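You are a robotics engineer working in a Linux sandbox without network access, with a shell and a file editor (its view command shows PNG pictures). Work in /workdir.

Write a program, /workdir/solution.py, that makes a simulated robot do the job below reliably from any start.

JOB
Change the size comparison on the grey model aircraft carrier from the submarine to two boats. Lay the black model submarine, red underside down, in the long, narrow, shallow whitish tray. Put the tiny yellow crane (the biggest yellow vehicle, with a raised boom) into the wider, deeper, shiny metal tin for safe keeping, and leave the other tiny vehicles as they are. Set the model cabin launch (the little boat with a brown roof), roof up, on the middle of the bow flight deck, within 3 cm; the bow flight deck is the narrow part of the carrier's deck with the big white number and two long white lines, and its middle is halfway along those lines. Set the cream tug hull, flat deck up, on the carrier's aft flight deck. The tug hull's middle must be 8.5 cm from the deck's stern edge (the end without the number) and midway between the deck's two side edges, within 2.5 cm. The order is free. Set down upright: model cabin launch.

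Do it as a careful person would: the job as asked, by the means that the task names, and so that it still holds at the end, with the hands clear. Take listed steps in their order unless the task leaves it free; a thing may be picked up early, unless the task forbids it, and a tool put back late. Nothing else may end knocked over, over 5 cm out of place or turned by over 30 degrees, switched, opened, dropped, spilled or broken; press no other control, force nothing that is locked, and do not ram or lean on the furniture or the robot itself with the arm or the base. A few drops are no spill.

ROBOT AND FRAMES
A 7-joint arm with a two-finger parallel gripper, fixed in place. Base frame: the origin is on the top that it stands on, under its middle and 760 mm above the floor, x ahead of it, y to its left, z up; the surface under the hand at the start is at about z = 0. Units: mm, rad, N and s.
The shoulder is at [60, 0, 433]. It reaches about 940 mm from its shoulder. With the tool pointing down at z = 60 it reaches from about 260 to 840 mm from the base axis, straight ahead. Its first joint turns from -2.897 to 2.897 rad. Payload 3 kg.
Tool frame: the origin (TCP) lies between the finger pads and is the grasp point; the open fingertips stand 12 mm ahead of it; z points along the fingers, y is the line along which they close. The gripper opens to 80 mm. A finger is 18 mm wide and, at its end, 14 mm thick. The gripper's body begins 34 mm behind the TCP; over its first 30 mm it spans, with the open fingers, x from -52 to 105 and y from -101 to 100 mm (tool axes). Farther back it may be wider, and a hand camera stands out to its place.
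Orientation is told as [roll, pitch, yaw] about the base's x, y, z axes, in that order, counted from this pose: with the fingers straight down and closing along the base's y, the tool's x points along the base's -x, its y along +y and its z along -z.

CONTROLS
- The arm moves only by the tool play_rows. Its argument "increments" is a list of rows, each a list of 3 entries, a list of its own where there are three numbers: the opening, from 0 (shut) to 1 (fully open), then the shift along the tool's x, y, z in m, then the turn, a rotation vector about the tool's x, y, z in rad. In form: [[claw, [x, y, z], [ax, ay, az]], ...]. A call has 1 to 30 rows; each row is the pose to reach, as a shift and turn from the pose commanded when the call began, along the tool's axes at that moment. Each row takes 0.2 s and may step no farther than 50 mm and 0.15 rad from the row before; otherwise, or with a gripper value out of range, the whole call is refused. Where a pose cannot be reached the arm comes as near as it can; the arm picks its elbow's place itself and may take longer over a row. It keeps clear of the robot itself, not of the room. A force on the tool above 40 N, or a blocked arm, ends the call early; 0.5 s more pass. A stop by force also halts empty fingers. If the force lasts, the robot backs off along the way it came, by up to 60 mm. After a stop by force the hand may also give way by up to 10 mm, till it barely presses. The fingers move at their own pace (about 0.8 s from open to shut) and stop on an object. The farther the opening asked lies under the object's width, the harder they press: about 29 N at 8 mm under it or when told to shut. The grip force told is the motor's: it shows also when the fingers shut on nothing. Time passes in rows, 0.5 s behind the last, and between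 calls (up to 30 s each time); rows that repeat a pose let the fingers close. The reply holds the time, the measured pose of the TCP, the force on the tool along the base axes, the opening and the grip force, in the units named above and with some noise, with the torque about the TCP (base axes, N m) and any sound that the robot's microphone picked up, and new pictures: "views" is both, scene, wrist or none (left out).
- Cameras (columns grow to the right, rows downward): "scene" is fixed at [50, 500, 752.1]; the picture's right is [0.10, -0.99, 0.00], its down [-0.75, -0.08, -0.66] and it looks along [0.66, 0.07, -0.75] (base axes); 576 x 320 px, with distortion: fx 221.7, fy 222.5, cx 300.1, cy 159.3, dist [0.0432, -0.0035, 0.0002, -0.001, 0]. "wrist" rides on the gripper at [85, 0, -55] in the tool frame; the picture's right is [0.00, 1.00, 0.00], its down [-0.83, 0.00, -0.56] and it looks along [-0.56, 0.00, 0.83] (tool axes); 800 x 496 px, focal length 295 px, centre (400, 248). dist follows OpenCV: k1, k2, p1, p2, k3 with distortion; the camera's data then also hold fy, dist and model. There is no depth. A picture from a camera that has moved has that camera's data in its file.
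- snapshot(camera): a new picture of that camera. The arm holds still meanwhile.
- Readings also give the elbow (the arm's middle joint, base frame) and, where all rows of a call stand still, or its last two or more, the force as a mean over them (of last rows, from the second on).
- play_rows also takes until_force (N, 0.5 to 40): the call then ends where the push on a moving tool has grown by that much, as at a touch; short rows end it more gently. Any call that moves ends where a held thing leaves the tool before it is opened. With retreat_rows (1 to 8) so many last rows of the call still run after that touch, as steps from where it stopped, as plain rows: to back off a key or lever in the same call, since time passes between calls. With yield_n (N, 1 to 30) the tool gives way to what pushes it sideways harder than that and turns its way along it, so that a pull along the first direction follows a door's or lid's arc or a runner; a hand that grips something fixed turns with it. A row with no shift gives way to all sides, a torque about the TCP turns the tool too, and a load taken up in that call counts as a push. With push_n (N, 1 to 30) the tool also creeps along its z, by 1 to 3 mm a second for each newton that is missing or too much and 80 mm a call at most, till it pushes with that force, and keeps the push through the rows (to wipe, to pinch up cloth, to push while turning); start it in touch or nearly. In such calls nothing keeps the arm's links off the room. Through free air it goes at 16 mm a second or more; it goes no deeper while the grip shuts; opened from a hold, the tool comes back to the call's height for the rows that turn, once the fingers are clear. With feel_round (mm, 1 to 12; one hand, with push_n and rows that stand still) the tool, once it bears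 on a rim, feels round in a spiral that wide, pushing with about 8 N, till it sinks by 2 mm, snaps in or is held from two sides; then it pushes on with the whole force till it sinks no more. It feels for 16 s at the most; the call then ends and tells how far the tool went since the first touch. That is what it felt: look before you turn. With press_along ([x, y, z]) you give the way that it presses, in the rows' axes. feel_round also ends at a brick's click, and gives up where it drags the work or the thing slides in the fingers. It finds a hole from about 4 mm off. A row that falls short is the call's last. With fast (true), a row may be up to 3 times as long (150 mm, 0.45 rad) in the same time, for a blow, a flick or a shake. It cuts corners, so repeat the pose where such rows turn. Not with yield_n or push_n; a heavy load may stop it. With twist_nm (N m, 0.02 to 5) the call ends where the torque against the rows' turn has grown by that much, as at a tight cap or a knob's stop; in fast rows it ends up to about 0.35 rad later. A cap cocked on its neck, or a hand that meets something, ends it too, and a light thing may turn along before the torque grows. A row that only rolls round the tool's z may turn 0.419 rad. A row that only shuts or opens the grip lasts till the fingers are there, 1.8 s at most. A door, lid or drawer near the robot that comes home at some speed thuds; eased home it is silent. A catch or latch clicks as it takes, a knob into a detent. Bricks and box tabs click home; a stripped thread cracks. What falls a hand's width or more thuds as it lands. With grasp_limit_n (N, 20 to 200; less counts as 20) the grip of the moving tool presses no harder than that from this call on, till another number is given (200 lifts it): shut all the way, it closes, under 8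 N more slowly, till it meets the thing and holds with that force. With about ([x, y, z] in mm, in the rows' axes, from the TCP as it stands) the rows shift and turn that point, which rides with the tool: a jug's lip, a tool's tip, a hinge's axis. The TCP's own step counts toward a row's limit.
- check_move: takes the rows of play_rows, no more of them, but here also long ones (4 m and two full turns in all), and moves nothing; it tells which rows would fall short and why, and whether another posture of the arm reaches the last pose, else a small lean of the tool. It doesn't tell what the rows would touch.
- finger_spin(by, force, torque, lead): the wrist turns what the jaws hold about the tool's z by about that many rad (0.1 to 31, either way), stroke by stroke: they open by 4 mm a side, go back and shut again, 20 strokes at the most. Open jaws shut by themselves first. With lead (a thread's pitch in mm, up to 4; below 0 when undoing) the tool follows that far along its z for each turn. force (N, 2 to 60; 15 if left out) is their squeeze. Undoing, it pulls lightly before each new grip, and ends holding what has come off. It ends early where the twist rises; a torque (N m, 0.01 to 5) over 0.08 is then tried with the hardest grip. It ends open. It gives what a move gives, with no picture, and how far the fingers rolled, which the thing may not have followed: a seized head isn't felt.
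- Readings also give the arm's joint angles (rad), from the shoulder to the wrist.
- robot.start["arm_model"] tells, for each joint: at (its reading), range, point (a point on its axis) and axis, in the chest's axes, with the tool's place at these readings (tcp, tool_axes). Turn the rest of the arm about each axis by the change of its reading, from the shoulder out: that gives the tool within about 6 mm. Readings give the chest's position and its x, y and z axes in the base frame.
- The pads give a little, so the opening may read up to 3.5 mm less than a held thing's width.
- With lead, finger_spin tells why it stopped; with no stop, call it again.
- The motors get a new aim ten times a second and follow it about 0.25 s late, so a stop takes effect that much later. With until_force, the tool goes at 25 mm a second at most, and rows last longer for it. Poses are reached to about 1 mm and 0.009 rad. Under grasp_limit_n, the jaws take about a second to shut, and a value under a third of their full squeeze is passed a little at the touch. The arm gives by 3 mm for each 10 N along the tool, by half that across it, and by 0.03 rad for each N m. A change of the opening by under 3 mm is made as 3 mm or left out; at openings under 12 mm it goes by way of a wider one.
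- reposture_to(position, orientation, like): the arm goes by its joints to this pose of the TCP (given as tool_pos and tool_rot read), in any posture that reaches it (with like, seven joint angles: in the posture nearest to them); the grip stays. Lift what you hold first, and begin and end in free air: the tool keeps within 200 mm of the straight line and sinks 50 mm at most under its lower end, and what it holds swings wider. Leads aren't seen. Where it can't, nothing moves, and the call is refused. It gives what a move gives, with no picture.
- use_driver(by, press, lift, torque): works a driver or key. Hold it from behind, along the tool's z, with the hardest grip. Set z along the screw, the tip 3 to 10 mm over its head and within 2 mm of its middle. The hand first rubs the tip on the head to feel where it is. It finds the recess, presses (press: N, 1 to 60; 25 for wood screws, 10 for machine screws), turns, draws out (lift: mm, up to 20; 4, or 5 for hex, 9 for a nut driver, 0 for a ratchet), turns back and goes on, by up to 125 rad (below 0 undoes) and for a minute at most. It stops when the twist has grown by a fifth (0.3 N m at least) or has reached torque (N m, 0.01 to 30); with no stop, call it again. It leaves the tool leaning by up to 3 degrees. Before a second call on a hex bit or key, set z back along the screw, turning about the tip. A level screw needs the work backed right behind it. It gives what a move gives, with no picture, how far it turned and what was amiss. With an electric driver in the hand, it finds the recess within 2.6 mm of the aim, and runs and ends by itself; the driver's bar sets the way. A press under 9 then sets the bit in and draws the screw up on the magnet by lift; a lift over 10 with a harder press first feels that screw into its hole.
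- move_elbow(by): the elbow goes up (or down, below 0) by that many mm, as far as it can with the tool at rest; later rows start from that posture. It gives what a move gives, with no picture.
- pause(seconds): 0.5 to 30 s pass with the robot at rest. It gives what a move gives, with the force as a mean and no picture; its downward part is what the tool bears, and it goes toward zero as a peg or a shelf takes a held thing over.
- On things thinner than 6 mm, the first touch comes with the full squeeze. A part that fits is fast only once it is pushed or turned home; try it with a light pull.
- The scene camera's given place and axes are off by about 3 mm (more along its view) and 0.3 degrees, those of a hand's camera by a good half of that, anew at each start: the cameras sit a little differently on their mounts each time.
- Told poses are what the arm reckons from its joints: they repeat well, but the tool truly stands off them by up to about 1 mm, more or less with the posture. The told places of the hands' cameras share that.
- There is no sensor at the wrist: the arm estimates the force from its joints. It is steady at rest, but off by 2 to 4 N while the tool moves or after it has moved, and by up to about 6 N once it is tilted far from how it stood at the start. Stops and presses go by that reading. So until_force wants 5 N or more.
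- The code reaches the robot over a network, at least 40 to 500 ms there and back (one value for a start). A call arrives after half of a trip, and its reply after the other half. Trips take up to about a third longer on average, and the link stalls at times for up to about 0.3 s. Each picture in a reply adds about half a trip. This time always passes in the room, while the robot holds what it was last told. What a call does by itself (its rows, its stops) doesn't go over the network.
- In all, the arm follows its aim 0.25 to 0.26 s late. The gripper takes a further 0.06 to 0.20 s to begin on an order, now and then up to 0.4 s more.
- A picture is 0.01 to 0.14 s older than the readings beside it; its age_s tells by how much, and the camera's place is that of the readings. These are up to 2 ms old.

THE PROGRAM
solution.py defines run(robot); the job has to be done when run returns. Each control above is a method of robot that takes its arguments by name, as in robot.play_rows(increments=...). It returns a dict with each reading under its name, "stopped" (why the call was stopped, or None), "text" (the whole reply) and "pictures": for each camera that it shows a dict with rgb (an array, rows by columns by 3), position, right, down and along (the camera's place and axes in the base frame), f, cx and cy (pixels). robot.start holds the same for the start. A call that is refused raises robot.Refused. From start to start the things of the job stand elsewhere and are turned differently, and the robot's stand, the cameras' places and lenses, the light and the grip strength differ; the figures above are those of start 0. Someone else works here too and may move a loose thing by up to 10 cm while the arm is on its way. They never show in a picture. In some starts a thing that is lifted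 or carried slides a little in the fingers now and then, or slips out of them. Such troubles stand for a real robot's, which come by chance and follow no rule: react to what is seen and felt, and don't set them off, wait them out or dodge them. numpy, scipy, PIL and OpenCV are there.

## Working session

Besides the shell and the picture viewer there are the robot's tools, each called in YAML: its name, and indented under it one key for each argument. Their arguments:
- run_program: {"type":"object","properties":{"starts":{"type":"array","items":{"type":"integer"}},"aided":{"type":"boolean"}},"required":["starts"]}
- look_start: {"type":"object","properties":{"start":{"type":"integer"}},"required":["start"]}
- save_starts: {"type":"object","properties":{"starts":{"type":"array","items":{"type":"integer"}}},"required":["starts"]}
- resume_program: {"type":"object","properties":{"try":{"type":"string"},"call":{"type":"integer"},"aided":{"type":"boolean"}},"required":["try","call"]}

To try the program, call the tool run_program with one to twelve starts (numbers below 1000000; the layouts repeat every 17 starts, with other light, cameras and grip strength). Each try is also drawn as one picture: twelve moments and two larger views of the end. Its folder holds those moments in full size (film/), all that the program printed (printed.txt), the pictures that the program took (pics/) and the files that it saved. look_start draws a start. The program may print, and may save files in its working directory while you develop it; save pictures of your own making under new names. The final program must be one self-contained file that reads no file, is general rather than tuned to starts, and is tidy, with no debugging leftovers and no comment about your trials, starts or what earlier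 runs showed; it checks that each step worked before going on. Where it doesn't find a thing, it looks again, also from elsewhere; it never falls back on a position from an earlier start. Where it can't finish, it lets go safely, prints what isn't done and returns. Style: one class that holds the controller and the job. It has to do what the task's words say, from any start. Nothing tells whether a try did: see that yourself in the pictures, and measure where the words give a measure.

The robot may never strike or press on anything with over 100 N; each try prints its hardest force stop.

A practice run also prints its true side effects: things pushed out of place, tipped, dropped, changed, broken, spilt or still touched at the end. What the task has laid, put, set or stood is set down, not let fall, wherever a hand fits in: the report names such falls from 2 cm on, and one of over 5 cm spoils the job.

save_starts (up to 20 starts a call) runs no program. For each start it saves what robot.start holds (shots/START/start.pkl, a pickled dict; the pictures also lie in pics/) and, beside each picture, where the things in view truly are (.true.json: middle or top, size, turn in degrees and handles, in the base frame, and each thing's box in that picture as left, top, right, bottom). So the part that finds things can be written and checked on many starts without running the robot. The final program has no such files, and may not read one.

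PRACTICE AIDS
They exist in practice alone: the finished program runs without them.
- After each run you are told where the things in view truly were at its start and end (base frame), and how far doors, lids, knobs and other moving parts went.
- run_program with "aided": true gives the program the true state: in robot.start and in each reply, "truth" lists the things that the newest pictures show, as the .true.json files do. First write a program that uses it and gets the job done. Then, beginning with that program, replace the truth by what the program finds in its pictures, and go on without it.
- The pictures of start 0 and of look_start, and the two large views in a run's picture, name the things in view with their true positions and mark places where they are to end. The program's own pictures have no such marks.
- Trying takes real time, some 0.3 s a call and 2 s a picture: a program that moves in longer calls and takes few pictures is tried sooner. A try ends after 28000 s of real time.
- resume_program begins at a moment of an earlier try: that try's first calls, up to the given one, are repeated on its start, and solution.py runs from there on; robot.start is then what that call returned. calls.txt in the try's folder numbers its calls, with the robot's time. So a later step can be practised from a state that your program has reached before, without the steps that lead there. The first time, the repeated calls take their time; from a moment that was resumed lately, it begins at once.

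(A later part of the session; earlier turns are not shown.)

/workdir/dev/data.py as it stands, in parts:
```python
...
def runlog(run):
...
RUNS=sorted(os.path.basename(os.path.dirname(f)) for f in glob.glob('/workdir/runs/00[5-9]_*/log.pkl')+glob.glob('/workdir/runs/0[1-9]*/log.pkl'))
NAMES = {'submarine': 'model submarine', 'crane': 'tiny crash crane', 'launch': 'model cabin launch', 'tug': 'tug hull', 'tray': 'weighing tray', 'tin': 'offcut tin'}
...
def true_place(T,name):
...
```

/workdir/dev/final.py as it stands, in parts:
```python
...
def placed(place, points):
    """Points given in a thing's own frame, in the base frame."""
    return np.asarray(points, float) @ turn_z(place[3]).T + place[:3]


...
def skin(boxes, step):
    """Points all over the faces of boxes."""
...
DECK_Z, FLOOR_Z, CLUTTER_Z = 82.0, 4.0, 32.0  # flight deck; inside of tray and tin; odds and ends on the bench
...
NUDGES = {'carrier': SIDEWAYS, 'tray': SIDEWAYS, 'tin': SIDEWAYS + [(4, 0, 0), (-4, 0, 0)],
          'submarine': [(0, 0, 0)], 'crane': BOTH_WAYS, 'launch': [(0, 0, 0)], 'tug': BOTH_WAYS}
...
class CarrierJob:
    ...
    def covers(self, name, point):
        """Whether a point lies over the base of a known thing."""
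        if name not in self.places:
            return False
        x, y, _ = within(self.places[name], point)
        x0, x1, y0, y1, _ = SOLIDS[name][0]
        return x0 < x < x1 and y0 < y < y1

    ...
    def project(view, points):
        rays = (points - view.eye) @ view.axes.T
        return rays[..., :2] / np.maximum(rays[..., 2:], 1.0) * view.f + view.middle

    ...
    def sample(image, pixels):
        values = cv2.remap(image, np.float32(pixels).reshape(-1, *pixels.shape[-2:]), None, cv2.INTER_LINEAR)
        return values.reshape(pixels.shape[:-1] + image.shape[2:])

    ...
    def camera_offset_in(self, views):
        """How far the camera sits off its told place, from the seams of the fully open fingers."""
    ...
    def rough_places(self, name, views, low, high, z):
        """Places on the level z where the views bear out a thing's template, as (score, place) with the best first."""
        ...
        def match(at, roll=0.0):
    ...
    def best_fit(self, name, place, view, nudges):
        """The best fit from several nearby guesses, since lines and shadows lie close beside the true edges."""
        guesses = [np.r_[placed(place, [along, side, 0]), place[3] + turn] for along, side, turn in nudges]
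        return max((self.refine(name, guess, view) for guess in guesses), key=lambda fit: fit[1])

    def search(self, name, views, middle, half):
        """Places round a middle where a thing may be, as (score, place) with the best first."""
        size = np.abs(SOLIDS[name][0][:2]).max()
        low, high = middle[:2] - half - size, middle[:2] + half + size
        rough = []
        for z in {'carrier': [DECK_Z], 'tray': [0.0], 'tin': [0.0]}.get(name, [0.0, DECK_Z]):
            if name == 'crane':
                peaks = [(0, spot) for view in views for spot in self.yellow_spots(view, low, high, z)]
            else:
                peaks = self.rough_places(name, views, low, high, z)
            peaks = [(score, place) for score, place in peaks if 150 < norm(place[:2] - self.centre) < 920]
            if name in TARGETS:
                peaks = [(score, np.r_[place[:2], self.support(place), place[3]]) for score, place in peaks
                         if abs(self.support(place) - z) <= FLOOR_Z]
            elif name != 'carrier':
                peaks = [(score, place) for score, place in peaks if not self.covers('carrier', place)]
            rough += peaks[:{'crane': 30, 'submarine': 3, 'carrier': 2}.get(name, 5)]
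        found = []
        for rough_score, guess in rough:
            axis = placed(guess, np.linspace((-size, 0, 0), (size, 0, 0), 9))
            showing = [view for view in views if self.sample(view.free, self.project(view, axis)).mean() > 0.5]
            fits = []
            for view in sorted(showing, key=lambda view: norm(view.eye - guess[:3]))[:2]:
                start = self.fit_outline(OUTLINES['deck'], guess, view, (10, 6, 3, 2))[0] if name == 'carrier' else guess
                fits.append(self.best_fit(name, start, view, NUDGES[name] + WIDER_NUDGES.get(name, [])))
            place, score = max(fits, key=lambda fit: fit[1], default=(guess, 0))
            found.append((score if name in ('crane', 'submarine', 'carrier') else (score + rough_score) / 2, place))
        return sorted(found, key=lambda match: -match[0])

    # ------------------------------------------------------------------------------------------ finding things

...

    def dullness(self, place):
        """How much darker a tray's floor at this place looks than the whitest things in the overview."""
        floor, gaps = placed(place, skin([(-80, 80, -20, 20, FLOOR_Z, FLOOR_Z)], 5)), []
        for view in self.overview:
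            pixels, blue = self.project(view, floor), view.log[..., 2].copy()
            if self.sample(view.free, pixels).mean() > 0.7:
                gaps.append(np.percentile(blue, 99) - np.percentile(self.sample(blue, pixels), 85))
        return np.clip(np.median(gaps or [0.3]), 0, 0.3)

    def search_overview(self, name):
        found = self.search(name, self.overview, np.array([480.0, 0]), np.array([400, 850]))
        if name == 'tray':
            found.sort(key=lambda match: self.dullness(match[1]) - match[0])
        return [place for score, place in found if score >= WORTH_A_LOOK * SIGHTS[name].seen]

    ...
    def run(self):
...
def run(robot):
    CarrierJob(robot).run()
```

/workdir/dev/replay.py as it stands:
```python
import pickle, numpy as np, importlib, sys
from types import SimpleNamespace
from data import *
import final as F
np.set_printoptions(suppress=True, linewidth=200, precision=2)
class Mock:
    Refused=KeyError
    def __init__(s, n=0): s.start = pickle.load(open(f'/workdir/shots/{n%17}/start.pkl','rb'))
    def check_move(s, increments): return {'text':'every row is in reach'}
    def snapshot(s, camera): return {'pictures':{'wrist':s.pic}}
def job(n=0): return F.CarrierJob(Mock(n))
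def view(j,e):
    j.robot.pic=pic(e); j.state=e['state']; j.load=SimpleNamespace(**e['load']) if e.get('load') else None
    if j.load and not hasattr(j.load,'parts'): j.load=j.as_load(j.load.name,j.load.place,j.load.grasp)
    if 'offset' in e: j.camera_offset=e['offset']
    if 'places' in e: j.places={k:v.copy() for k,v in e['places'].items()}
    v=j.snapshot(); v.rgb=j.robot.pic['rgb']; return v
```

```bash
cd /workdir/dev; sed -n 740,1090p final.py
```

```text
        return [place for score, place in found if score >= WORTH_A_LOOK * SIGHTS[name].seen]

    def search_deck(self, name):
        found = self.search(name, [self.view], self.places['carrier'], 280)
        return [place for score, place in found if score >= WORTH_A_LOOK * SIGHTS[name].seen and place[2] == DECK_Z]

    def guesses(self, name):
        """Places to look at for a thing, and whether from a new side: where it was, on the deck, then anywhere."""
        if name in self.places:
            yield self.places[name], False
            yield self.places[name], True
        if self.load:
            return
        if name in TARGETS:
            self.locate('carrier')
            yield from ((place, False) for place in self.search_deck(name)[:1])
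        yield from ((place, False) for place in self.search_overview(name)[:2])
        self.look_round((100, 65, 30, -5, -40), np.pi / 4)
        yield from ((place, True) for place in self.search_overview(name)[:3])

    def locate(self, name):
        """Finds a thing and measures its place in a view that has it near the middle."""
        sight = SIGHTS[name]
        for guess, from_elsewhere in self.guesses(name):
            for again in (False, True):
                view = self.look_at(name, guess, from_elsewhere and not again)
                score, place = (self.search(name, [view], guess, 130) + [(0, guess)])[0]
                centred, guess = norm(place[:3] - guess[:3]) < 40, place
                if centred and score >= sight.found:
                    self.note(name, place)
                    return
                if centred or score < WORTH_A_LOOK * sight.seen:
                    break
        raise LookupError(f'the {name} is nowhere to be seen')

    def note(self, name, place):
        """Keeps a thing's place, with what else the last view tells about handling it."""
        if name in TARGETS and name in self.places and norm(place[:3] - self.places[name][:3]) > 15:
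            self.blocked_grips.clear()
            self.missed.discard(name)
        self.places[name] = place
        if name == 'submarine':
            self.submarine_roll = self.measure_roll(place, self.view, 3)[0]
        if name == 'crane' and place[2] == DECK_Z:
            carrier = self.places['carrier']
            self.vehicles = [np.r_[spot[:3], carrier[3]]
                             for spot in self.yellow_spots(self.view, place[:2] - 200, place[:2] + 200, DECK_Z)
                             if self.support(spot) == DECK_Z and norm(spot[:2] - place[:2]) > 9
                             and norm(DECK_PATCHES - within(carrier, spot)[:2], axis=1).min() > 9]

    def track(self, name):
        """Measures a thing's place anew in the last view; tells whether it is still about where it was."""
        before = self.places[name]
        place, score = self.best_fit(name, before, self.view, NUDGES[name])
        turn = wrap(2 * (place[3] - before[3])) / 2
        there = score >= SIGHTS[name].seen and norm(place[:2] - before[:2]) < 10 and abs(turn) < 0.25
        if there and name != 'carrier':  # a part of the carrier tells its place less well than the whole
            self.places[name] = np.r_[place[:3], before[3] + turn]
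        return there

    def survey(self):
        """Measures the camera's mount and finds all things roughly."""
        self.look_round((-15, 15, 45, 75), np.pi / 2)
        self.camera_offset = self.camera_offset_in(self.overview)
        for view in self.overview:
            view.eye += view.axes.T @ CAMERA_AXES @ self.camera_offset
        for name in ('carrier', 'tray', 'tin', 'tug', 'launch'):
            for place in self.search_overview(name)[:1]:
                self.places[name] = place
        self.locate('carrier')
        for name in ('submarine', 'crane'):
            for place in self.search_deck(name)[:1]:
                self.note(name, place)

    # ------------------------------------------------------------------------------------------ plans

    def grasp_pose(self, place, grip, flip, pitch):
        pose = self.pose(placed(place, [grip.along, 0, 0]), 0, pitch, place[3] + grip.turn + flip)
        return pose + UP * (grip.tip + FINGERTIP * np.cos(pitch) + 9 * abs(np.sin(pitch)) - (1 if pitch else 0))

    def carried(self, pose, place, goal):
        """The tool's pose once a thing that it took at one place stands at another."""
        return self.pose(placed(goal, within(place, pose)), pose[3], pose[4], pose[5] + goal[3] - place[3])

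    @staticmethod
    def as_load(name, place, grasp):
        """A thing in the fingers, with points of its parts in the tool's frame."""
        parts = [(placed(place, skin([solid[:4] + (0, solid[4])], 6)) - grasp[:3]) @ attitude(grasp) for solid in SOLIDS[name]]
        return SimpleNamespace(name=name, place=place, grasp=grasp, parts=parts)

    def bare_spots(self, name):
        """Plain places on the bench, between the known things, where a thing can be put down for a new grip."""
        known = np.vstack([placed(place, box(*SOLIDS[thing][0][:4], 0, 0)) for thing, place in self.places.items()])
        bench, relief = cv2.convexHull(np.float32(known[:, :2])), self.relief(10, [name])
        x0, x1, y0, y1, _ = SOLIDS[name][0]
        area, spots = skin([(x0 - 12, x1 + 12, y0 - 28, y1 + 28, 0, 0)], 3), []
        for azimuth in np.radians(np.arange(-60, 100, 3)):
            for radius in range(360, 601, 30):
                spot = np.r_[self.centre + radius * np.array([np.cos(azimuth), np.sin(azimuth)]), 0, azimuth]
                points = placed(spot, area)
                if cv2.pointPolygonTest(bench, spot[:2].tolist(), False) < 0 or self.heights(relief, points).any():
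                    continue
                for view in self.overview:
                    pixels = self.project(view, points)
                    if self.sample(view.free, pixels).all():
                        colours = self.sample(view.log, pixels)
                        unevenness = np.percentile(np.abs(colours - np.median(colours, 0)), 99.5)
                        spots.append((spot, 100 * unevenness + 0.02 * norm(spot[:2] - self.places[name][:2])))
        return sorted(spots, key=lambda spot: spot[1])[:4]

    def goals(self, name, target):
        """Free places where a thing may end at its target, each with a cost."""
        if target == 'bench':
            return [(spot + [0, 0, 0, flip], cost) for spot, cost in self.bare_spots(name) for flip in (0, np.pi)]
        base = self.places[target]
        if target != 'carrier':
            turns = (0, np.pi) if target == 'tray' else np.arange(8) * np.pi / 4
            return [(np.r_[base[:2], FLOOR_Z, base[3] + turn], 2 * abs(np.sin(turn))) for turn in turns]
        turns = np.radians([0, -20, 20, -40, 40, -60, 60] if name == 'launch' else [0])
        goals = [(np.r_[placed(base, DECK_GOALS[name] - [back, 0, 0]), base[3] + flip + turn], 1.2 * back + 9 * abs(turn))
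                 for flip in (0, np.pi) for turn in turns for back in ((0, 6) if name == 'launch' else (0,))]
        relief, bottom = self.relief(1, [name]), skin([SOLIDS[name][0][:4] + (0, 0)], 4)
        return [(goal, cost) for goal, cost in goals if self.heights(relief, placed(goal, bottom)).max() <= DECK_Z]

    def crowding(self, reliefs, pose, opening):
        """A cost that grows as the hand comes near other things; infinite where it would touch them."""
        for_hand, for_fingers, roomy = reliefs
        fingers = self.fingers(opening)
        room = self.clearance(for_hand, pose, HAND)
        if room < 4 or self.clearance(for_fingers, pose, fingers) < -1.5:
            return np.inf
        lowest = pose[2] + (HAND @ attitude(pose)[2]).min()
        return max(15 - room, 0) + 0.7 * max(CLUTTER_Z - lowest, 0) + 10 * (self.clearance(roomy, pose, fingers) < -1.5)

    def plan(self, name, target, dearest):
        """The easiest way to take a thing and set it down at a target, as (grip, flip, pitch, goal), or None."""
        place, skipped = self.places[name], [name] if target == 'carrier' else [name, target]
        reliefs = np.maximum(self.relief(4, [name]), self.relief(0)), self.relief(1, skipped), self.relief(4, skipped)
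        goals = self.goals(name, target)
        takes = sorted((grip.cost + 20 * abs(pitch), grip, flip, pitch) for grip in GRIPS[name]
                       for flip in (0, np.pi) for pitch in PITCHES if (name, grip) not in self.blocked_grips)
        options = []
        for cost, grip, flip, pitch in takes:
            bound = options[7][0] if len(options) > 7 else dearest
            if cost > bound:
                break
            grasp = self.grasp_pose(place, grip, flip, pitch)
            cost += self.crowding(reliefs, grasp, grip.opening)
            if cost < bound:
                cost += self.strain(grasp) + 0.3 * self.strain(grasp + 80 * UP)
            ends = []
            for goal, extra in goals if cost < bound else []:
                end = self.carried(grasp, place, goal)
                total = cost + extra + self.crowding(reliefs, end, WIDTHS[name][1] + 5) + abs(end[5] - grasp[5])
                if total < bound:
                    ends.append((total + self.strain(end), grasp, end, (grip, flip, pitch, goal)))
            options += [end for end in sorted(ends, key=lambda end: end[0])[:2] if end[0] < bound]
            options.sort(key=lambda option: option[0])
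        for _, grasp, end, choice in options[:8]:
            there = self.paced(self.route(self.here(), grasp + 80 * UP, None), 60)
            across = self.paced(self.route(grasp, end, self.as_load(name, place, grasp)), 60)
            if self.in_reach(there[::4] + [grasp + 80 * UP, grasp] + across[::3] + [end]):
                return choice
        return None

    # ------------------------------------------------------------------------------------------ handling

    def check_room(self, name, pose):
        if self.clearance(self.relief(1, [name]), pose, HAND) < 0:
            raise RuntimeError('the hand has no room as things stand now')

    def pick(self, name, grip, flip, pitch):
        """Comes down on a thing in stages, measuring it anew at each, and takes it."""
        self.opening = grip.opening
        self.travel(self.grasp_pose(self.places[name], grip, flip, pitch) + 80 * UP)
        for height, step in ((32, 5), (0, 4), (None, None)):
            self.snapshot()
            if not self.track(name) and name not in self.missed:
                self.missed.add(name)  # if a look from above finds it unmoved, that look is trusted
                raise RuntimeError('it does not show where it was')
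            grasp = self.grasp_pose(self.places[name], grip, flip, pitch)
            self.check_room(name, grasp)
            if step and self.lower(grasp + height * UP, step) > 1.5:
                self.blocked_grips.add((name, grip))
                raise RuntimeError('something is in the way of the hand')
        self.set_opening(0.0, grasp_limit_n=24)
        if not WIDTHS[name][0] < self.state['gripper_width'] < WIDTHS[name][1]:
            self.blocked_grips.add((name, grip))
            self.set_opening(grip.opening)
            raise RuntimeError('the fingers did not get hold of it')
        grasp, place = self.here(), self.places[name]
        if name != 'crane':  # the fingers have drawn it to their middle and into line
            across = attitude(grasp)[:, 1]
            place = np.r_[place[:3] + across * ((grasp[:3] - place[:3]) @ across), grasp[5] - flip - grip.turn]
        self.load = self.as_load(name, place, grasp)
        if not self.shift(grasp + 35 * UP, 10):
            raise RuntimeError('it does not lift freely')

    def bring_over(self, target, goal):
        """Carries the load over its goal and makes sure of the target there; gives the goal as then measured."""
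        for _ in range(3):
            self.travel(self.carried(self.load.grasp, self.load.place, goal) + 50 * UP)
            if target == 'bench':
                return goal
            before = self.places[target]
            self.snapshot()
            seen = self.track(target)
            if not seen:
                self.locate(target)
            now = self.places[target]
            if target != 'carrier':  # tray and tin look the same from both ends
                now[3] = before[3] + wrap(2 * (now[3] - before[3])) / 2
            goal = np.r_[placed(now, within(before, goal)), goal[3] + now[3] - before[3]]
            if seen or norm(now[:2] - before[:2]) < 3:
                self.travel(self.carried(self.load.grasp, self.load.place, goal) + 50 * UP)
                return goal
        raise RuntimeError(f'the {target} does not stay in one place')

    def set_down(self, goal):
        """Lowers the load until it stands, which is earlier if it has slid down in the fingers, and lets go."""
        end = self.carried(self.load.grasp, self.load.place, goal) + 0.3 * UP
        self.check_room(self.load.name, end)
        self.shift(end + 22 * UP, 8)
        left = self.lower(end, 1.6)
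        for side in (1.5, -1.5, 0) if self.load.name == 'submarine' else ():  # a finger may have met the tray's rim
            if 2 < left < 7.5:
                aside = end + np.r_[side * attitude(end)[:, 1], 0, 0, 0]
                self.play([self.here() + 3 * UP] * 2 + [aside + (left + 3) * UP] * 2)
                left = self.lower(aside + (0 if side else left + 0.7) * UP, 1.6)
        if left > 15:
            raise RuntimeError('something is in the way under it')
        self.places[self.load.name] = goal
        self.release()

    def release(self):
        name, self.load = self.load.name, None
        self.blocked_grips.clear()
        width = self.state['gripper_width']
        if name == 'submarine':  # the tray leaves the fingers no room to open until they are above its rim
            self.set_opening(width + 3.1)
            self.shift(self.here() + 8 * UP, 4)
        self.set_opening(width + 12)
        self.rise(60)

    def transfer(self, name):
        """Moves a thing to its target or, where no one grip serves both ends, to a bare spot on the bench."""
        if not self.goals(name, TARGETS[name]):
            raise LookupError('its place is not free')
        ways = [(TARGETS[name], 55), ('bench', 110), (TARGETS[name], 250), ('bench', 250)]
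        if name == 'submarine' and abs(self.submarine_roll) > ON_ITS_SIDE:
            ways = ways[1::2]
        elif name in self.staged:
            ways = ways[2:]
        for target, dearest in ways:
            choice = self.plan(name, target, dearest)
            if choice:
                self.pick(name, *choice[:3])
                self.set_down(self.bring_over(target, choice[3]))
                self.staged = {name} if target == 'bench' else set()
                return
        self.blocked_grips.clear()
        raise RuntimeError('the hand finds no room to take it and set it down')

    def roll_upright(self):
        """Rolls the submarine onto its keel, with the shut fingertips on its back."""
        place = self.places['submarine']
        stroke = 2 * HULL_RADIUS * self.submarine_roll * np.r_[turn_z(place[3])[:, 1], 0, 0, 0]
        back = placed(place, [-10, 0, 2 * HULL_RADIUS + FINGERTIP])
        start = min((self.pose(back, 0, 0, place[3] + flip) for flip in (0, np.pi)), key=self.strain) - stroke / 4
        self.opening = 0.0
        self.travel(start + 50 * UP)
        self.shift(start + 8 * UP, 5, until_force=7)
        if self.shift(start - 4 * UP, 1, until_force=5) or self.here()[2] > start[2] + 6:
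            raise RuntimeError('the fingertips did not meet its back')
        touch = self.here() - 0.8 * UP
        self.play([touch, touch] + self.paced([touch, touch + stroke], 2) + [touch + stroke] * 2)
        self.shift(self.here() + 6 * UP, 2)
        self.rise(50)

    def let_go(self):
        """Puts a load back where it came from, or else down where it is, and takes the hand up and away."""
        if self.load:
            try:
                self.set_down(self.bring_over('bench', self.load.place))
            except (RuntimeError, self.robot.Refused):
                if self.load:
                    now, name = self.here(), self.load.name
                    self.places[name] = np.r_[now[:2], np.nan_to_num(self.support(now)), self.places[name][3]]
                    self.shift(now - UP * (now[2] - FINGERTIP), 4, until_force=6)
                if self.load:
                    self.release()
        if self.clearance(self.relief(5), self.here(), self.fingers(self.opening)) < 40:
            self.rise(60)

    # ------------------------------------------------------------------------------------------ the job

    def at_goal(self, name):
        target = TARGETS[name]
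        if target not in self.places:
            return False
        off = within(self.places[target], self.places[name])
        if target == 'carrier':
            return norm(off - DECK_GOALS[name]) < 17
        if target == 'tin':
            return self.covers('tin', self.places[name])
        skew = abs(np.sin(self.places[name][3] - self.places[target][3]))
        return abs(off[0]) < 15 and abs(off[1]) + 60 * skew < 19

    def settle(self, name):
        """Works on one thing until a fresh look shows it as it is to end; tells whether it came to that."""
        target = TARGETS[name]
        for attempts_left in reversed(range(9)):
            try:
                self.locate(name)
                if not (self.at_goal(name) and self.track(target)):
                    self.locate(target)
                there = self.at_goal(name)
                roll = abs(self.submarine_roll) if name == 'submarine' else 0
                askew = roll > (ASKEW if there else ON_ITS_SIDE) and self.places[name][2] < DECK_Z
                if there and not askew:
                    return True
                if attempts_left:
                    self.roll_upright() if askew else self.transfer(name)
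            except (RuntimeError, LookupError, self.robot.Refused) as trouble:
                print(f'{name}: {trouble}')
                self.let_go()
                if isinstance(trouble, LookupError):
                    break
        return False

    def run(self):
        undone = list(TARGETS)
        try:
            self.survey()
            for name in TARGETS:
                self.settle(name)
            undone = [name for name in TARGETS if not self.settle(name)]
        except (RuntimeError, LookupError, self.robot.Refused) as trouble:
            print(f'Cannot go on: {trouble}')
            self.let_go()
        for name in undone:
            print(f'Not done: the {name} is not in its place at the {TARGETS[name]}.')
        if not undone:
            print('Done: submarine in the tray, crane in the tin, launch on the bow deck, tug hull on the aft deck.')


def run(robot):
    CarrierJob(robot).run()
```

```bash
cd /workdir/dev; cat r14.py; cat wrap.py; cat x_drop.py; cat x_rim.py; cat mk.sh; ls /workdir /workdir/dev; ls /workdir/runs 2>/dev/null | head -30
```

```text
# offline eval of overview search and close looks: r14.py name [patch]
from replay import *
from multiprocessing import Pool
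name=sys.argv[1]
if len(sys.argv)>2: exec(sys.argv[2])
def tp(T,name):
    t=true_place(T,name); t[2]=82*(t[2]>40) if name not in F.TARGETS else t[2]
    return np.r_[F.placed(t,[-4,0,0]),t[3]] if name=='launch' else t
def split(r,t):
    d=[np.linalg.norm(p[:2]-t[:2]) for a,p in r]; hit=[(a,p) for (a,p),x in zip(r,d) if x<10]
    return (hit[0][0] if hit else -1, max([a for (a,p),x in zip(r,d) if x>=45],default=-1), max([a for (a,p),x in zip(r,d) if 10<=x<45],default=-1), np.abs(F.within(t,hit[0][1])[:2]) if hit else np.zeros(2))
def one(run):
    L=runlog(run); j=job(); off=j.camera_offset_in([view(j,dict(e,offset=np.zeros(3))) for e in L[:4]]); out=[]; tag=run[1:3]+'_'+run[9:]
    T=next((e['truth'] for e in L[3:] if (NAMES[name]+('/top' if name=='tray' else '')) in e['truth']),None)
    if T is None: return out
    views=[view(j,dict(e,offset=off)) for e in L[:4]]; j.places={'stand':np.zeros(4),'carrier':L[5]['places']['carrier']}
    out.append(('survey',tag,*split(j.search(name,views,np.array([480.,0]),np.array([400,850])),tp(T,name))))
    n=0
    for i,e in enumerate(L):
        if e['tag']=='neg:'+name and 'file' in e:
            v=view(j,dict(e,offset=off)); mid=v.eye-v.axes[2]*v.eye[2]/v.axes[2,2]; r=split(j.search(name,[v],mid,130),tp(T,name)); out.append(('neg',tag+':%d'%(i+1),1,*r[1:]))
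        if name in('tin','tray') and e['tag'] in('bring_over:'+name,'locate:'+{'tin':'crane','tray':'submarine'}[name]) and 'file' in e and run[:3]!='013':
            v=view(j,dict(e,offset=off)); t=tp(e['truth'],name)
            if np.linalg.norm(v.eye[:2]-t[:2])<130:
                p,sc=j.best_fit(name,t+[1,-1,0,0],v,F.NUDGES[name]); neg=[j.best_fit(name,t+[*d,0,0],v,F.NUDGES[name]) for d in ((40,0),(0,-40))]
                out.append(('track',tag+':%d'%(i+1),sc,max(a*(np.linalg.norm(q[:2]-t[:2])>20) for q,a in neg),-1,np.abs(F.within(t,p)[:2])))
        if e['tag']!='locate:'+name or 'file' not in e or (run[:3]=='013' and i>30): continue
        v=view(j,dict(e,offset=off)); t=tp(e['truth'],name); mid=v.eye+v.axes[2]*(t[2]-v.eye[2])/v.axes[2,2]
        if e['load']: mid=t
        if np.linalg.norm(mid[:2]-t[:2])>100: continue
        n+=1
        if n>3: continue
        out.append(('close',tag+':%d'%(i+1),*split(j.search(name,[v],mid,130),t)))
    return out
if __name__=='__main__':
    cv2.setNumThreads(1)
    with Pool(2) as p: R=sum(p.map(one,[r for r in RUNS if r[:3]>='008' and r[:3]!='009'],1),[])
    for k in sorted({r[0] for r in R}):
        S=[r for r in R if r[0]==k]
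        print(k,len(S),'median %.2f'%np.median([r[2] for r in S]),'err',np.mean([r[5] for r in S],0),np.max([r[5] for r in S],0),'low',['%s %.2f'%r[1:3] for r in sorted(S,key=lambda r:r[2])[:4]])
        print('   neg',['%s %.2f'%(r[1],r[3]) for r in sorted(S,key=lambda r:-r[3])[:4]],'margin',['%s %.2f'%(r[1],r[2]-max(r[3:5])) for r in sorted(S,key=lambda r:r[2]-max(r[3:5]))[:4]])


# ======================= development wrapper =======================
import pickle as _pk, time as _tm, sys as _sys, traceback as _tb
_NAMES = {'submarine': 'model submarine', 'crane': 'tiny crash crane', 'launch': 'model cabin launch', 'tug': 'tug hull', 'tray': 'weighing tray', 'tin': 'offcut tin'}
class _Spy:
    def __init__(s, robot):
        s.r = robot; s.start = robot.start; s.Refused = robot.Refused; s.truth = {}; s.job = None; s.log = []; s.clock = 0; s.npic = 0
        s.take(robot.start)
    def say(s, *a): print('%6.1f' % s.clock, *a, file=open('say.txt', 'a'))
    def take(s, rep):
        s.clock = rep.get('clock', s.clock)
        for t in rep.get('truth') or []:
            if 'size' not in t: continue
            key = t['name'] + ('/top' if 'top' in t else ''); old = s.truth.get(key)
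            if old and s.job and s.job.load is None and 'sprue' not in key and 'tractor' not in key and np.abs(np.subtract(t.get('centre', t.get('top')), old.get('centre', old.get('top')))).max() > 3:
                s.say('   TRUTH moved', key, old.get('centre', old.get('top')), old['yaw'], '->', t.get('centre', t.get('top')), t['yaw'], t.get('tilt'))
            s.truth[key] = t
    def __getattr__(s, k):
        f = getattr(s.r, k)
        def g(**kw):
            rep = f(**kw); s.take(rep)
            if rep.get('stopped'): s.say('   STOP', rep['stopped'][:70], rep['tool_pos'], rep['ft_force'], rep['gripper_width'], rep.get('sound'))
            elif rep.get('sound'): s.say('   SOUND', rep['sound'])
            if k == 'check_move' and 'every row is in reach' not in rep['text']: s.say('   check', rep['text'][:150].replace('\n', ';'))
            if k == 'reposture_to': s.say('   REPOSTURE', kw)
            if k == 'snapshot':
                j = s.job; fr = _sys._getframe(2); tag = []
                while fr and len(tag) < 12:
                    n = fr.f_code.co_name
                    if n in ('locate', 'pick', 'look_round', 'bring_over'): tag.append(n + ':' + str(fr.f_locals.get('target', fr.f_locals.get('name', ''))) + (':%s' % fr.f_locals.get('height') if n == 'pick' else '')); break
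                    fr = fr.f_back
                s.npic += 1
                s.log.append({'tag': tag[0] if tag else '', 'pic': {a: b for a, b in rep['pictures']['wrist'].items() if a != 'rgb'}, 'state': {a: b for a, b in j.state.items() if a not in ('pictures', 'truth')},
                              'truth': dict(s.truth), 'load': j.load and vars(j.load), 'places': {a: b.copy() for a, b in j.places.items()}, 'offset': j.camera_offset})
                _pk.dump(s.log, open('log.pkl', 'wb'))
            return rep
        return g
    def err(s, name, p):
        try:
            if name == 'carrier':
                t = s.truth['aft flight deck/top']; yaw = np.radians(t['yaw'] + 180); tp = np.r_[placed(np.r_[t['top'], yaw], [189, 2, 0]), yaw]
            elif name == 'tray':
                t = s.truth['weighing tray/top']; tp = np.r_[t['top'][:2], 0, np.radians(t['yaw'])]
            else:
                t = s.truth[_NAMES[name]]; tp = np.r_[t['centre'][:2], t['foot_top_z'][0], np.radians(t['yaw'] + {'submarine': 180, 'tug': 180, 'crane': 207}.get(name, 0))]
        except KeyError: return ''
        return 'err %s %d° tilt %s' % (within(tp, p).round(1), np.degrees(wrap(p[3] - tp[3])), t.get('tilt'))
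class _Dev(CarrierJob):
    def search(s, name, views, middle, half):
        t0 = _tm.process_time(); r = super().search(name, views, middle, half)
        s.robot.say('search#%d' % s.robot.npic, name, len(views), *(['%.2f' % r[0][0], r[0][1].round(2), s.robot.err(name, r[0][1])] if r else ['none']),
                    'rival', ['%.2f' % a for a, p in r[1:] if norm(p[:2] - r[0][1][:2]) > 15][:2], 'cpu %.1f' % (_tm.process_time() - t0))
        return r
    def track(s, name):
        p, sc = s.refine(name, s.places[name], s.view); d = norm(p[:2] - s.places[name][:2]); r = super().track(name)
        s.robot.say('track#%d' % s.robot.npic, name, r, '%.2f' % sc, 'd %.1f' % d, s.robot.err(name, p)); return r
    def note(s, name, place):
        super().note(name, place)
        if name == 'submarine': s.robot.say('   roll %d' % np.degrees(s.submarine_roll))
        if name == 'crane' and place[2] > 50: s.robot.say('   vehicles', [within(s.places['carrier'], v)[:2].round().tolist() for v in s.vehicles], 'crane', within(s.places['carrier'], place).round())
    def plan(s, name, target, dearest):
        t0 = _tm.process_time(); r = super().plan(name, target, dearest)
        s.robot.say('plan', name, target, dearest, r and (np.round(r[0], 1), round(r[1]), round(np.degrees(r[2])), r[3].round(1)), 'cpu %.1f' % (_tm.process_time() - t0)); return r
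    def release(s):
        s.robot.say('release', s.here().round(1), 'w', s.state['gripper_width'], 'F', s.state['ft_force']); super().release()
    def roll_upright(s):
        s.robot.say('ROLL_UPRIGHT'); super().roll_upright()
    def unwind(s, pose):
        s.robot.say('UNWIND', pose.round(2), s.state['text'].replace('\n', ';')[:500]); super().unwind(pose)
    def let_go(s):
        s.robot.say('LET_GO', repr(_sys.exc_info()[1]), s.load and s.load.name); super().let_go()
def run(robot):
    np.set_printoptions(suppress=True, linewidth=200)
    spy = _Spy(robot); spy.job = _Dev(spy); spy.job.run()

class _X(_Dev):
    dropped = set()
    def bring_over(s, target, goal):
        name = s.load.name
        if name not in s.dropped and name in _DROP:
            s.dropped.add(name); rng = np.random.default_rng(int(_tm.time() * 1000) % 100000)
            path = s.paced(s.route(s.here(), s.carried(s.load.grasp, s.load.place, goal) + 50 * UP, s.load), 30)
            k = int(rng.uniform(0, 1) * len(path)) + 1; s.play(path[:k])
            s.robot.say('   TRUTH DROP', name, k, len(path), s.here().round(1))
            s.set_opening(s.state['gripper_width'] + 5); s.set_opening(s.opening); s.set_opening(0)
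        return super().bring_over(target, goal)
    def locate(s, name):
        try: super().locate(name)
        finally:
            if name in s.dropped and name in _NAMES: t = s.robot.truth[_NAMES[name]]; s.robot.say('   TRUTH now', name, t['centre'], t['yaw'], t.get('tilt'))
_DROP = ('submarine', 'crane', 'launch', 'tug')
def run(robot):
    np.set_printoptions(suppress=True, linewidth=200); _X.dropped = set()
    spy = _Spy(robot); spy.job = _X(spy); spy.job.run()

class _X(_Dev):
    def set_down(s, goal):
        if s.load.name == 'submarine':
            side = [2.0, -2.0, 4.0][int(s.robot.start['tool_pos'][0]) % 3]; s.robot.say('   TRUTH offset', side)
            goal = np.r_[placed(goal, [0, side, 0]), goal[3]]
        super().set_down(goal)
    def lower(s, pose, step):
        r = super().lower(pose, step); s.robot.say('   check lower left %.1f' % r); return r
    def run(s):
        s.survey(); s.settle('submarine')
        s.locate('crane'); s.locate('tin'); ch = s.plan('crane', 'tin', 99); s.pick('crane', *ch[:3]); s.locate('tin'); s.locate('carrier'); s.set_down(s.bring_over('tin', ch[3]))
def run(robot):
    np.set_printoptions(suppress=True, linewidth=200)
    spy = _Spy(robot); spy.job = _X(spy); spy.job.run()
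#!/bin/sh
cd /workdir/dev; if [ "$1" = pure ]; then cp final.py ../solution.py; else cat final.py wrap.py $1 > ../solution.py; fi
python -c "import ast;ast.parse(open('/workdir/solution.py').read())"
/workdir:
dev
pics
runs
shots
solution.py
start0

/workdir/dev:
aided.py
base.py
cal.py
cat2.py
data.py
eyes.py
final.py
final_v1.py
final_v2.py
kin.py
mc.py
mk.sh
ov1.py
ov2.py
ov3.py
plantest.py
plantest_mock.py
pt2.py
r1.py
r10.py
r11.py
r12.py
r13.py
r14.py
r2.py
r3.py
r4.py
r5.py
r6.py
r7.py
r8.py
r9.py
replay.py
show.py
summ.py
t1.py
t2.py
t3.py
t4.py
t5.py
t6.py
util.py
v1.py
wrap.py
x_drop.py
x_neg.py
x_rim.py
z.py
002_start0
003_start0
004_start0
005_start0
005_start1
005_start2
005_start8
006_start0
006_start1
006_start14
006_start15
006_start2
006_start3
006_start5
006_start8
007_start14
007_start15
007_start18
007_start21
007_start23
007_start24
007_start26
007_start27
007_start28
007_start29
007_start30
007_start33
008_start0
008_start8
009_start0
```

```bash
cd /workdir/dev; python - <<'E'
s=open('final.py').read()
s=s.replace('''                peaks = [(score, place) for score, place in peaks if not self.covers('carrier', place)]
            rough +=''','''                peaks = [(score, place) for score, place in peaks if not self.covers('carrier', place)]
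                peaks = sorted(peaks[:60], key=lambda peak: self.dullness(name, peak[1], views) - peak[0])
            rough +=''')
s=s.replace('''        return sorted(found, key=lambda match: -match[0])

''','''        return sorted(found, key=lambda match: self.dullness(name, match[1], views) - match[0])

''')
old=s[s.index("    def dullness(self, place):"):s.index("    def search_overview(self, name):")]
s=s.replace(old,'')
new='''    def dullness(self, name, place, views):
        """For the tray, how much darker its floor would look at this place than the whitest things in the views."""
        if name != 'tray':
            return 0.0
        floor, gaps = placed(place, skin([(-80, 80, -20, 20, FLOOR_Z, FLOOR_Z)], 5)), []
        for view in views:
            pixels = self.project(view, floor)
            if self.sample(view.free, pixels).mean() > 0.7:
                gaps.append(np.percentile(view.log[::3, ::3, 2], 99) - np.percentile(self.sample(view.log, pixels)[:, 2], 85))
        return np.clip(np.median(gaps or [0.3]), 0, 0.3)

'''
s=s.replace("    def search(self, name, views, middle, half):",new+"    def search(self, name, views, middle, half):")
s=s.replace('''        if name == 'tray':
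            found.sort(key=lambda match: self.dullness(match[1]) - match[0])
''','')
open('final.py','w').write(s)
E
cat replay.py | head -40
cat > r15.py <<'E'
from replay import *
from multiprocessing import Pool
name='tray'
def tp(T,name):
    t=true_place(T,name); t[2]=0; return t
def one(run):
    L=runlog(run); j=job(); off=j.camera_offset_in([view(j,dict(e,offset=np.zeros(3))) for e in L[:4]]); out=[]; tag=run[1:3]+'_'+run[9:]
    T=next((e['truth'] for e in L[3:] if (NAMES[name]+'/top') in e['truth']),None)
    if T is None: return out
    views=[view(j,dict(e,offset=off)) for e in L[:4]]; j.places={'stand':np.zeros(4),'carrier':L[5]['places']['carrier']}
    def split(r,t,views):
        m=[(a-j.dullness(name,p,views),np.linalg.norm(p[:2]-t[:2]),a) for a,p in r]
        return max([a for a,d,_ in m if d<10],default=-1),max([a for a,d,_ in m if d>=10],default=-1)
    out.append(('survey',tag,*split(j.search(name,views,np.array([480.,0]),np.array([400,850])),tp(T,name),views)))
    n=0
    for i,e in enumerate(L):
        if e['tag']!='locate:'+name or 'file' not in e or (run[:3]=='013' and i>30): continue
        v=view(j,dict(e,offset=off)); t=tp(e['truth'],name); mid=v.eye+v.axes[2]*(t[2]-v.eye[2])/v.axes[2,2]
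        if e['load']: mid=t
        if np.linalg.norm(mid[:2]-t[:2])>100: continue
        n+=1
        if n>3: continue
        out.append(('close',tag+':%d'%(i+1),*split(j.search(name,[v],mid,130),t,[v])))
    return out
if __name__=='__main__':
    cv2.setNumThreads(1)
    with Pool(2) as p: R=sum(p.map(one,[r for r in RUNS if r[:3]>='008' and r[:3]!='009'],1),[])
    for k in sorted({r[0] for r in R}):
        S=[r for r in R if r[0]==k]
        print(k,len(S),'median %.2f'%np.median([r[2] for r in S]),'low',['%s %.2f'%r[1:3] for r in sorted(S,key=lambda r:r[2])[:4]],'margin',['%s %.2f'%(r[1],r[2]-r[3]) for r in sorted(S,key=lambda r:r[2]-r[3])[:6]])
E
OMP_NUM_THREADS=1 python r15.py
```

```text
import pickle, numpy as np, importlib, sys
from types import SimpleNamespace
from data import *
import final as F
np.set_printoptions(suppress=True, linewidth=200, precision=2)
class Mock:
    Refused=KeyError
    def __init__(s, n=0): s.start = pickle.load(open(f'/workdir/shots/{n%17}/start.pkl','rb'))
    def check_move(s, increments): return {'text':'every row is in reach'}
    def snapshot(s, camera): return {'pictures':{'wrist':s.pic}}
def job(n=0): return F.CarrierJob(Mock(n))
def view(j,e):
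    j.robot.pic=pic(e); j.state=e['state']; j.load=SimpleNamespace(**e['load']) if e.get('load') else None
    if j.load and not hasattr(j.load,'parts'): j.load=j.as_load(j.load.name,j.load.place,j.load.grasp)
    if 'offset' in e: j.camera_offset=e['offset']
    if 'places' in e: j.places={k:v.copy() for k,v in e['places'].items()}
    v=j.snapshot(); v.rgb=j.robot.pic['rgb']; return v
close 84 median 0.81 low ['12_13:19 0.46', '14_51:11 0.57', '14_51:7 0.59', '16_63:8 0.67'] margin ['16_63:8 0.05', '17_70:7 0.07', '14_52:23 0.08', '16_60:8 0.08', '16_64:7 0.09', '12_46:7 0.09']
survey 61 median 0.71 low ['15_52 -1.00', '14_52 0.53', '17_78 0.56', '14_59 0.58'] margin ['15_52 -1.53', '14_52 0.03', '11_41 0.04', '12_41 0.05', '11_46 0.06', '17_75 0.06']
```

```bash
cd /workdir/dev; head -20 ../runs/015_start52/say.txt; ls ../runs/015_start52 ../runs/ | tail -50; cat ../runs/015_start52/calls.txt | head -8
```

```text
  11.3 search#4 carrier 4 0.85 [637.97 356.73  82.     1.57] err [ 2.7 -2.   0. ] 0° tilt None rival ['0.21'] cpu 1.4
  11.3 search#4 tray 4 0.54 [ 564.69 -380.21    0.      1.57] err [-528.7 -272.7    0. ] 2° tilt None rival ['0.53', '0.47'] cpu 3.9
  11.3 search#4 tin 4 0.76 [391.54 458.89   0.     1.6 ] err [-3.8  2.7  0. ] 179° tilt 0 rival ['0.58', '0.54'] cpu 2.7
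  11.3 search#4 tug 4 0.87 [355.95 593.03   0.     1.64] err [ 5.9 -1.5  0. ] 0° tilt 0 rival ['0.62', '0.60'] cpu 3.3
  11.3 search#4 launch 4 0.71 [241.35 166.47   0.     1.67] err [-7.5  3.3  0. ] -174° tilt 0 rival ['0.63', '0.57'] cpu 1.7
  28.1 search#5 carrier 1 0.81 [636.43 356.65  82.     1.57] err [ 2.6 -0.4  0. ] 0° tilt None rival ['0.17'] cpu 0.8
  28.1 search#5 submarine 1 0.19 [568.12 704.53   0.     6.32] err [541.5  22.6 -82. ] -91° tilt 0 rival ['0.11', '0.11'] cpu 3.1
  28.1 search#5 crane 1 0.96 [623.93 340.29  82.     1.94] err [ 1.6 -1.9  0. ] -5° tilt 0 rival ['0.50', '0.29'] cpu 0.4
  28.1    vehicles [[35.0, -3.0], [69.0, 10.0]] crane [-16.  12.   0.]
  28.1 search#5 tray 4 0.54 [ 564.69 -380.21    0.      1.57] err [-528.7 -272.7    0. ] 2° tilt None rival ['0.53', '0.47'] cpu 4.2
  28.1 NEG order tray [9, 594, 668, 662, 665]
  41.5 search#6 tray 1 0.50 [ 561.72 -385.14    0.      1.57] err [-533.7 -270.     0. ] 2° tilt None rival ['0.49', '0.34'] cpu 0.4
  41.5 NEG #6 tray [ 565. -380.    0.    2.] [(0.5, [561.72, -385.14, 0.0, 1.57])]
  50.9 search#7 tray 1 0.51 [282.19 840.38   0.     1.57] err [675.5  73.3   0. ] 2° tilt None rival ['0.39', '0.33'] cpu 0.5
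  50.9 NEG #7 tray [275. 829.   0.   2.] [(0.51, [282.19, 840.38, 0.0, 1.57])]
  50.9 search#7 tin 4 0.76 [391.54 458.89   0.     1.6 ] err [-3.8  2.7  0. ] 179° tilt 0 rival ['0.58', '0.54'] cpu 2.7
  50.9 NEG order tin [4, 536, 880, 859, 504]
  61.7 search#8 tin 1 0.63 [799.01 117.71   0.     1.57] err [351.4 398.    0. ] 178° tilt 0 rival ['0.52', '0.50'] cpu 0.4
  61.7 NEG #8 tin [793. 102.   0.   2.] [(0.63, [799.01, 117.71, 0.0, 1.57])]
  71.2 search#9 tin 1 0.53 [ 538.94 -408.16    0.      1.57] err [867.9 119.7   0. ] 177° tilt 0 rival ['0.48', '0.47'] cpu 0.3
012_start46
013_start34
013_start35
013_start39
013_start43
013_start48
013_start50
014_start51
014_start52
014_start53
014_start54
014_start55
014_start56
014_start57
014_start58
014_start59
015_start1
015_start37
015_start52
015_start59
016_start60
016_start61
016_start62
016_start63
016_start64
016_start65
016_start66
016_start67
017_start68
017_start69
017_start70
017_start71
017_start72
017_start73
017_start74
017_start75
017_start76
017_start77
017_start78
017_start79

../runs/015_start52:
calls.txt
film
film.png
log.pkl
pics
printed.txt
say.txt
solution.py
1 3.8 s play_rows
2 3.9 s snapshot
3 6.3 s play_rows
4 6.5 s snapshot
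5 8.8 s play_rows
6 9.0 s snapshot
7 11.3 s play_rows
8 11.5 s snapshot
```

```bash
cd /workdir/dev; cat > r16.py <<'E'
from replay import *
run=sys.argv[1]; name='tray'
L=runlog(run); j=job(); off=j.camera_offset_in([view(j,dict(e,offset=np.zeros(3))) for e in L[:4]])
T=next((e['truth'] for e in L[3:] if (NAMES[name]+'/top') in e['truth']),None); t=true_place(T,name); t[2]=0; print(t)
views=[view(j,dict(e,offset=off)) for e in L[:4]]; j.places={'stand':np.zeros(4),'carrier':L[5]['places']['carrier']}
P=j.rough_places(name,views,np.array([-10,-940.]),np.array([970,940.]),0.)
P=[(s,p) for s,p in P if 150<np.linalg.norm(p[:2]-j.centre)<920 and not j.covers('carrier',p)]
for i,(s,p) in enumerate(P[:200]):
    if i<8 or np.linalg.norm(p[:2]-t[:2])<20: print(i,'%.2f'%s,p,'%.2f'%j.dullness(name,p,views))
tiles=[]
for v in views:
    c=j.project(v,t[:3]+[0,0,7]); im=cv2.warpAffine(v.rgb,np.c_[2.5*np.eye(2),-2.5*c+[200,200]],(400,400)); tiles.append(im); print(c, j.best_fit(name,t,v,F.NUDGES[name])[1])
cv2.imwrite('/tmp/a.png',np.hstack(tiles)[...,::-1])
E
python r16.py 015_start52
```

```text
[320.   162.     0.     1.52]
0 0.54 [322.   164.     0.     1.55] 0.00
1 0.51 [ 566.   -380.      0.      1.55] 0.18
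2 0.51 [278.   824.     0.     1.63] 0.30
3 0.51 [278.   832.     0.     1.63] 0.30
4 0.49 [816.   140.     0.     1.59] 0.30
5 0.49 [270.   826.     0.     1.63] 0.30
6 0.48 [ 500. -440.    0.    0.] 0.00
7 0.48 [270.   816.     0.     1.63] 0.30
[609.65 388.44] 0.37542901883751084
[556.24 302.83] 0.5340446935142936
[551.51 204.83] 0.427624769877525
[599.03 115.16] 0.44125010505274853
```

View /tmp/a.png

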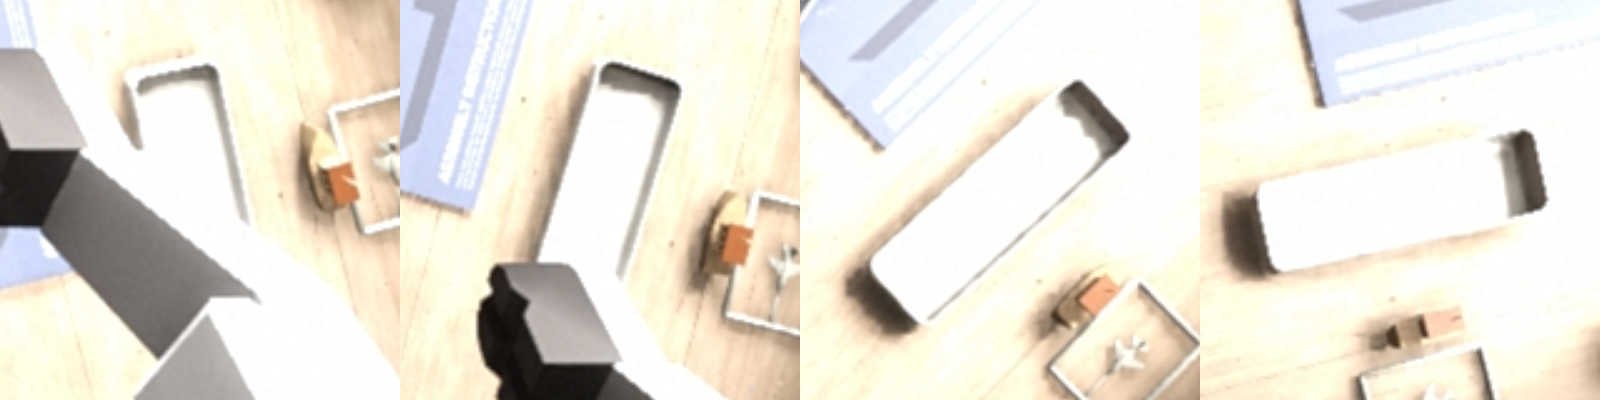

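```bash
cd /workdir/dev; cat >> r16.py <<'E'
for s,p in j.search(name,views,np.array([480.,0]),np.array([400,850])): print('%.2f'%s,p,'%.2f'%j.dullness(name,p,views))
E
python r16.py 015_start52 | tail -6; grep -n 'tray' ../runs/014_start52/say.txt | head
```

```text
[599.03 115.16] 0.44125010505274853
0.54 [323.2  171.48   0.     1.53] 0.00
0.50 [ 502.62 -441.94    0.     -0.  ] 0.00
0.47 [323.62 181.6    0.     1.53] 0.00
0.36 [ 326.09 -338.65    0.      1.61] 0.00
0.27 [ 258.29 -390.94    0.      3.09] 0.00
2:  11.5 search#4 tray 4 0.54 [693.76 595.73   0.     1.55] err [ 452.7 -350.6    0. ] 1° tilt None rival ['0.53', '0.49'] cpu 4.1
14:  50.1 search#8 tray 1 0.47 [633.94 535.14   0.     1.65] err [ 389.1 -294.     0. ] 7° tilt None rival ['0.45', '0.40'] cpu 0.5
15:  52.5 search#9 tray 1 0.49 [654.76 518.     0.     1.55] err [ 373.  -315.7    0. ] 1° tilt None rival ['0.49', '0.48'] cpu 0.5
16:  55.8 search#10 tray 1 0.43 [635.64 511.92   0.     1.65] err [ 366.  -296.9    0. ] 7° tilt None rival ['0.35', '0.35'] cpu 0.5
17:  58.0 search#11 tray 1 0.52 [654.51 526.97   0.     1.55] err [ 382. -315.    0.] 1° tilt None rival ['0.51', '0.51'] cpu 0.5
18:  58.0 search#11 tray 4 0.54 [693.76 595.73   0.     1.55] err [ 452.7 -350.6    0. ] 1° tilt None rival ['0.53', '0.49'] cpu 4.0
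19:  65.3 search#12 tray 1 0.45 [633.58 535.97   0.     1.65] err [ 389.9 -293.6    0. ] 7° tilt None rival ['0.42', '0.41'] cpu 0.5
20:  67.6 search#13 tray 1 0.47 [661.38 539.74   0.     1.65] err [ 395.1 -321.1    0. ] 7° tilt None rival ['0.47', '0.46'] cpu 0.4
21:  69.8 search#14 tray 1 0.45 [633.66 536.31   0.     1.65] err [ 390.2 -293.6    0. ] 7° tilt None rival ['0.42', '0.41'] cpu 0.4
22:  72.0 search#15 tray 1 0.49 [654.26 516.2    0.     1.55] err [ 371.2 -315.3    0. ] 1° tilt None rival ['0.47', '0.44'] cpu 0.4
```

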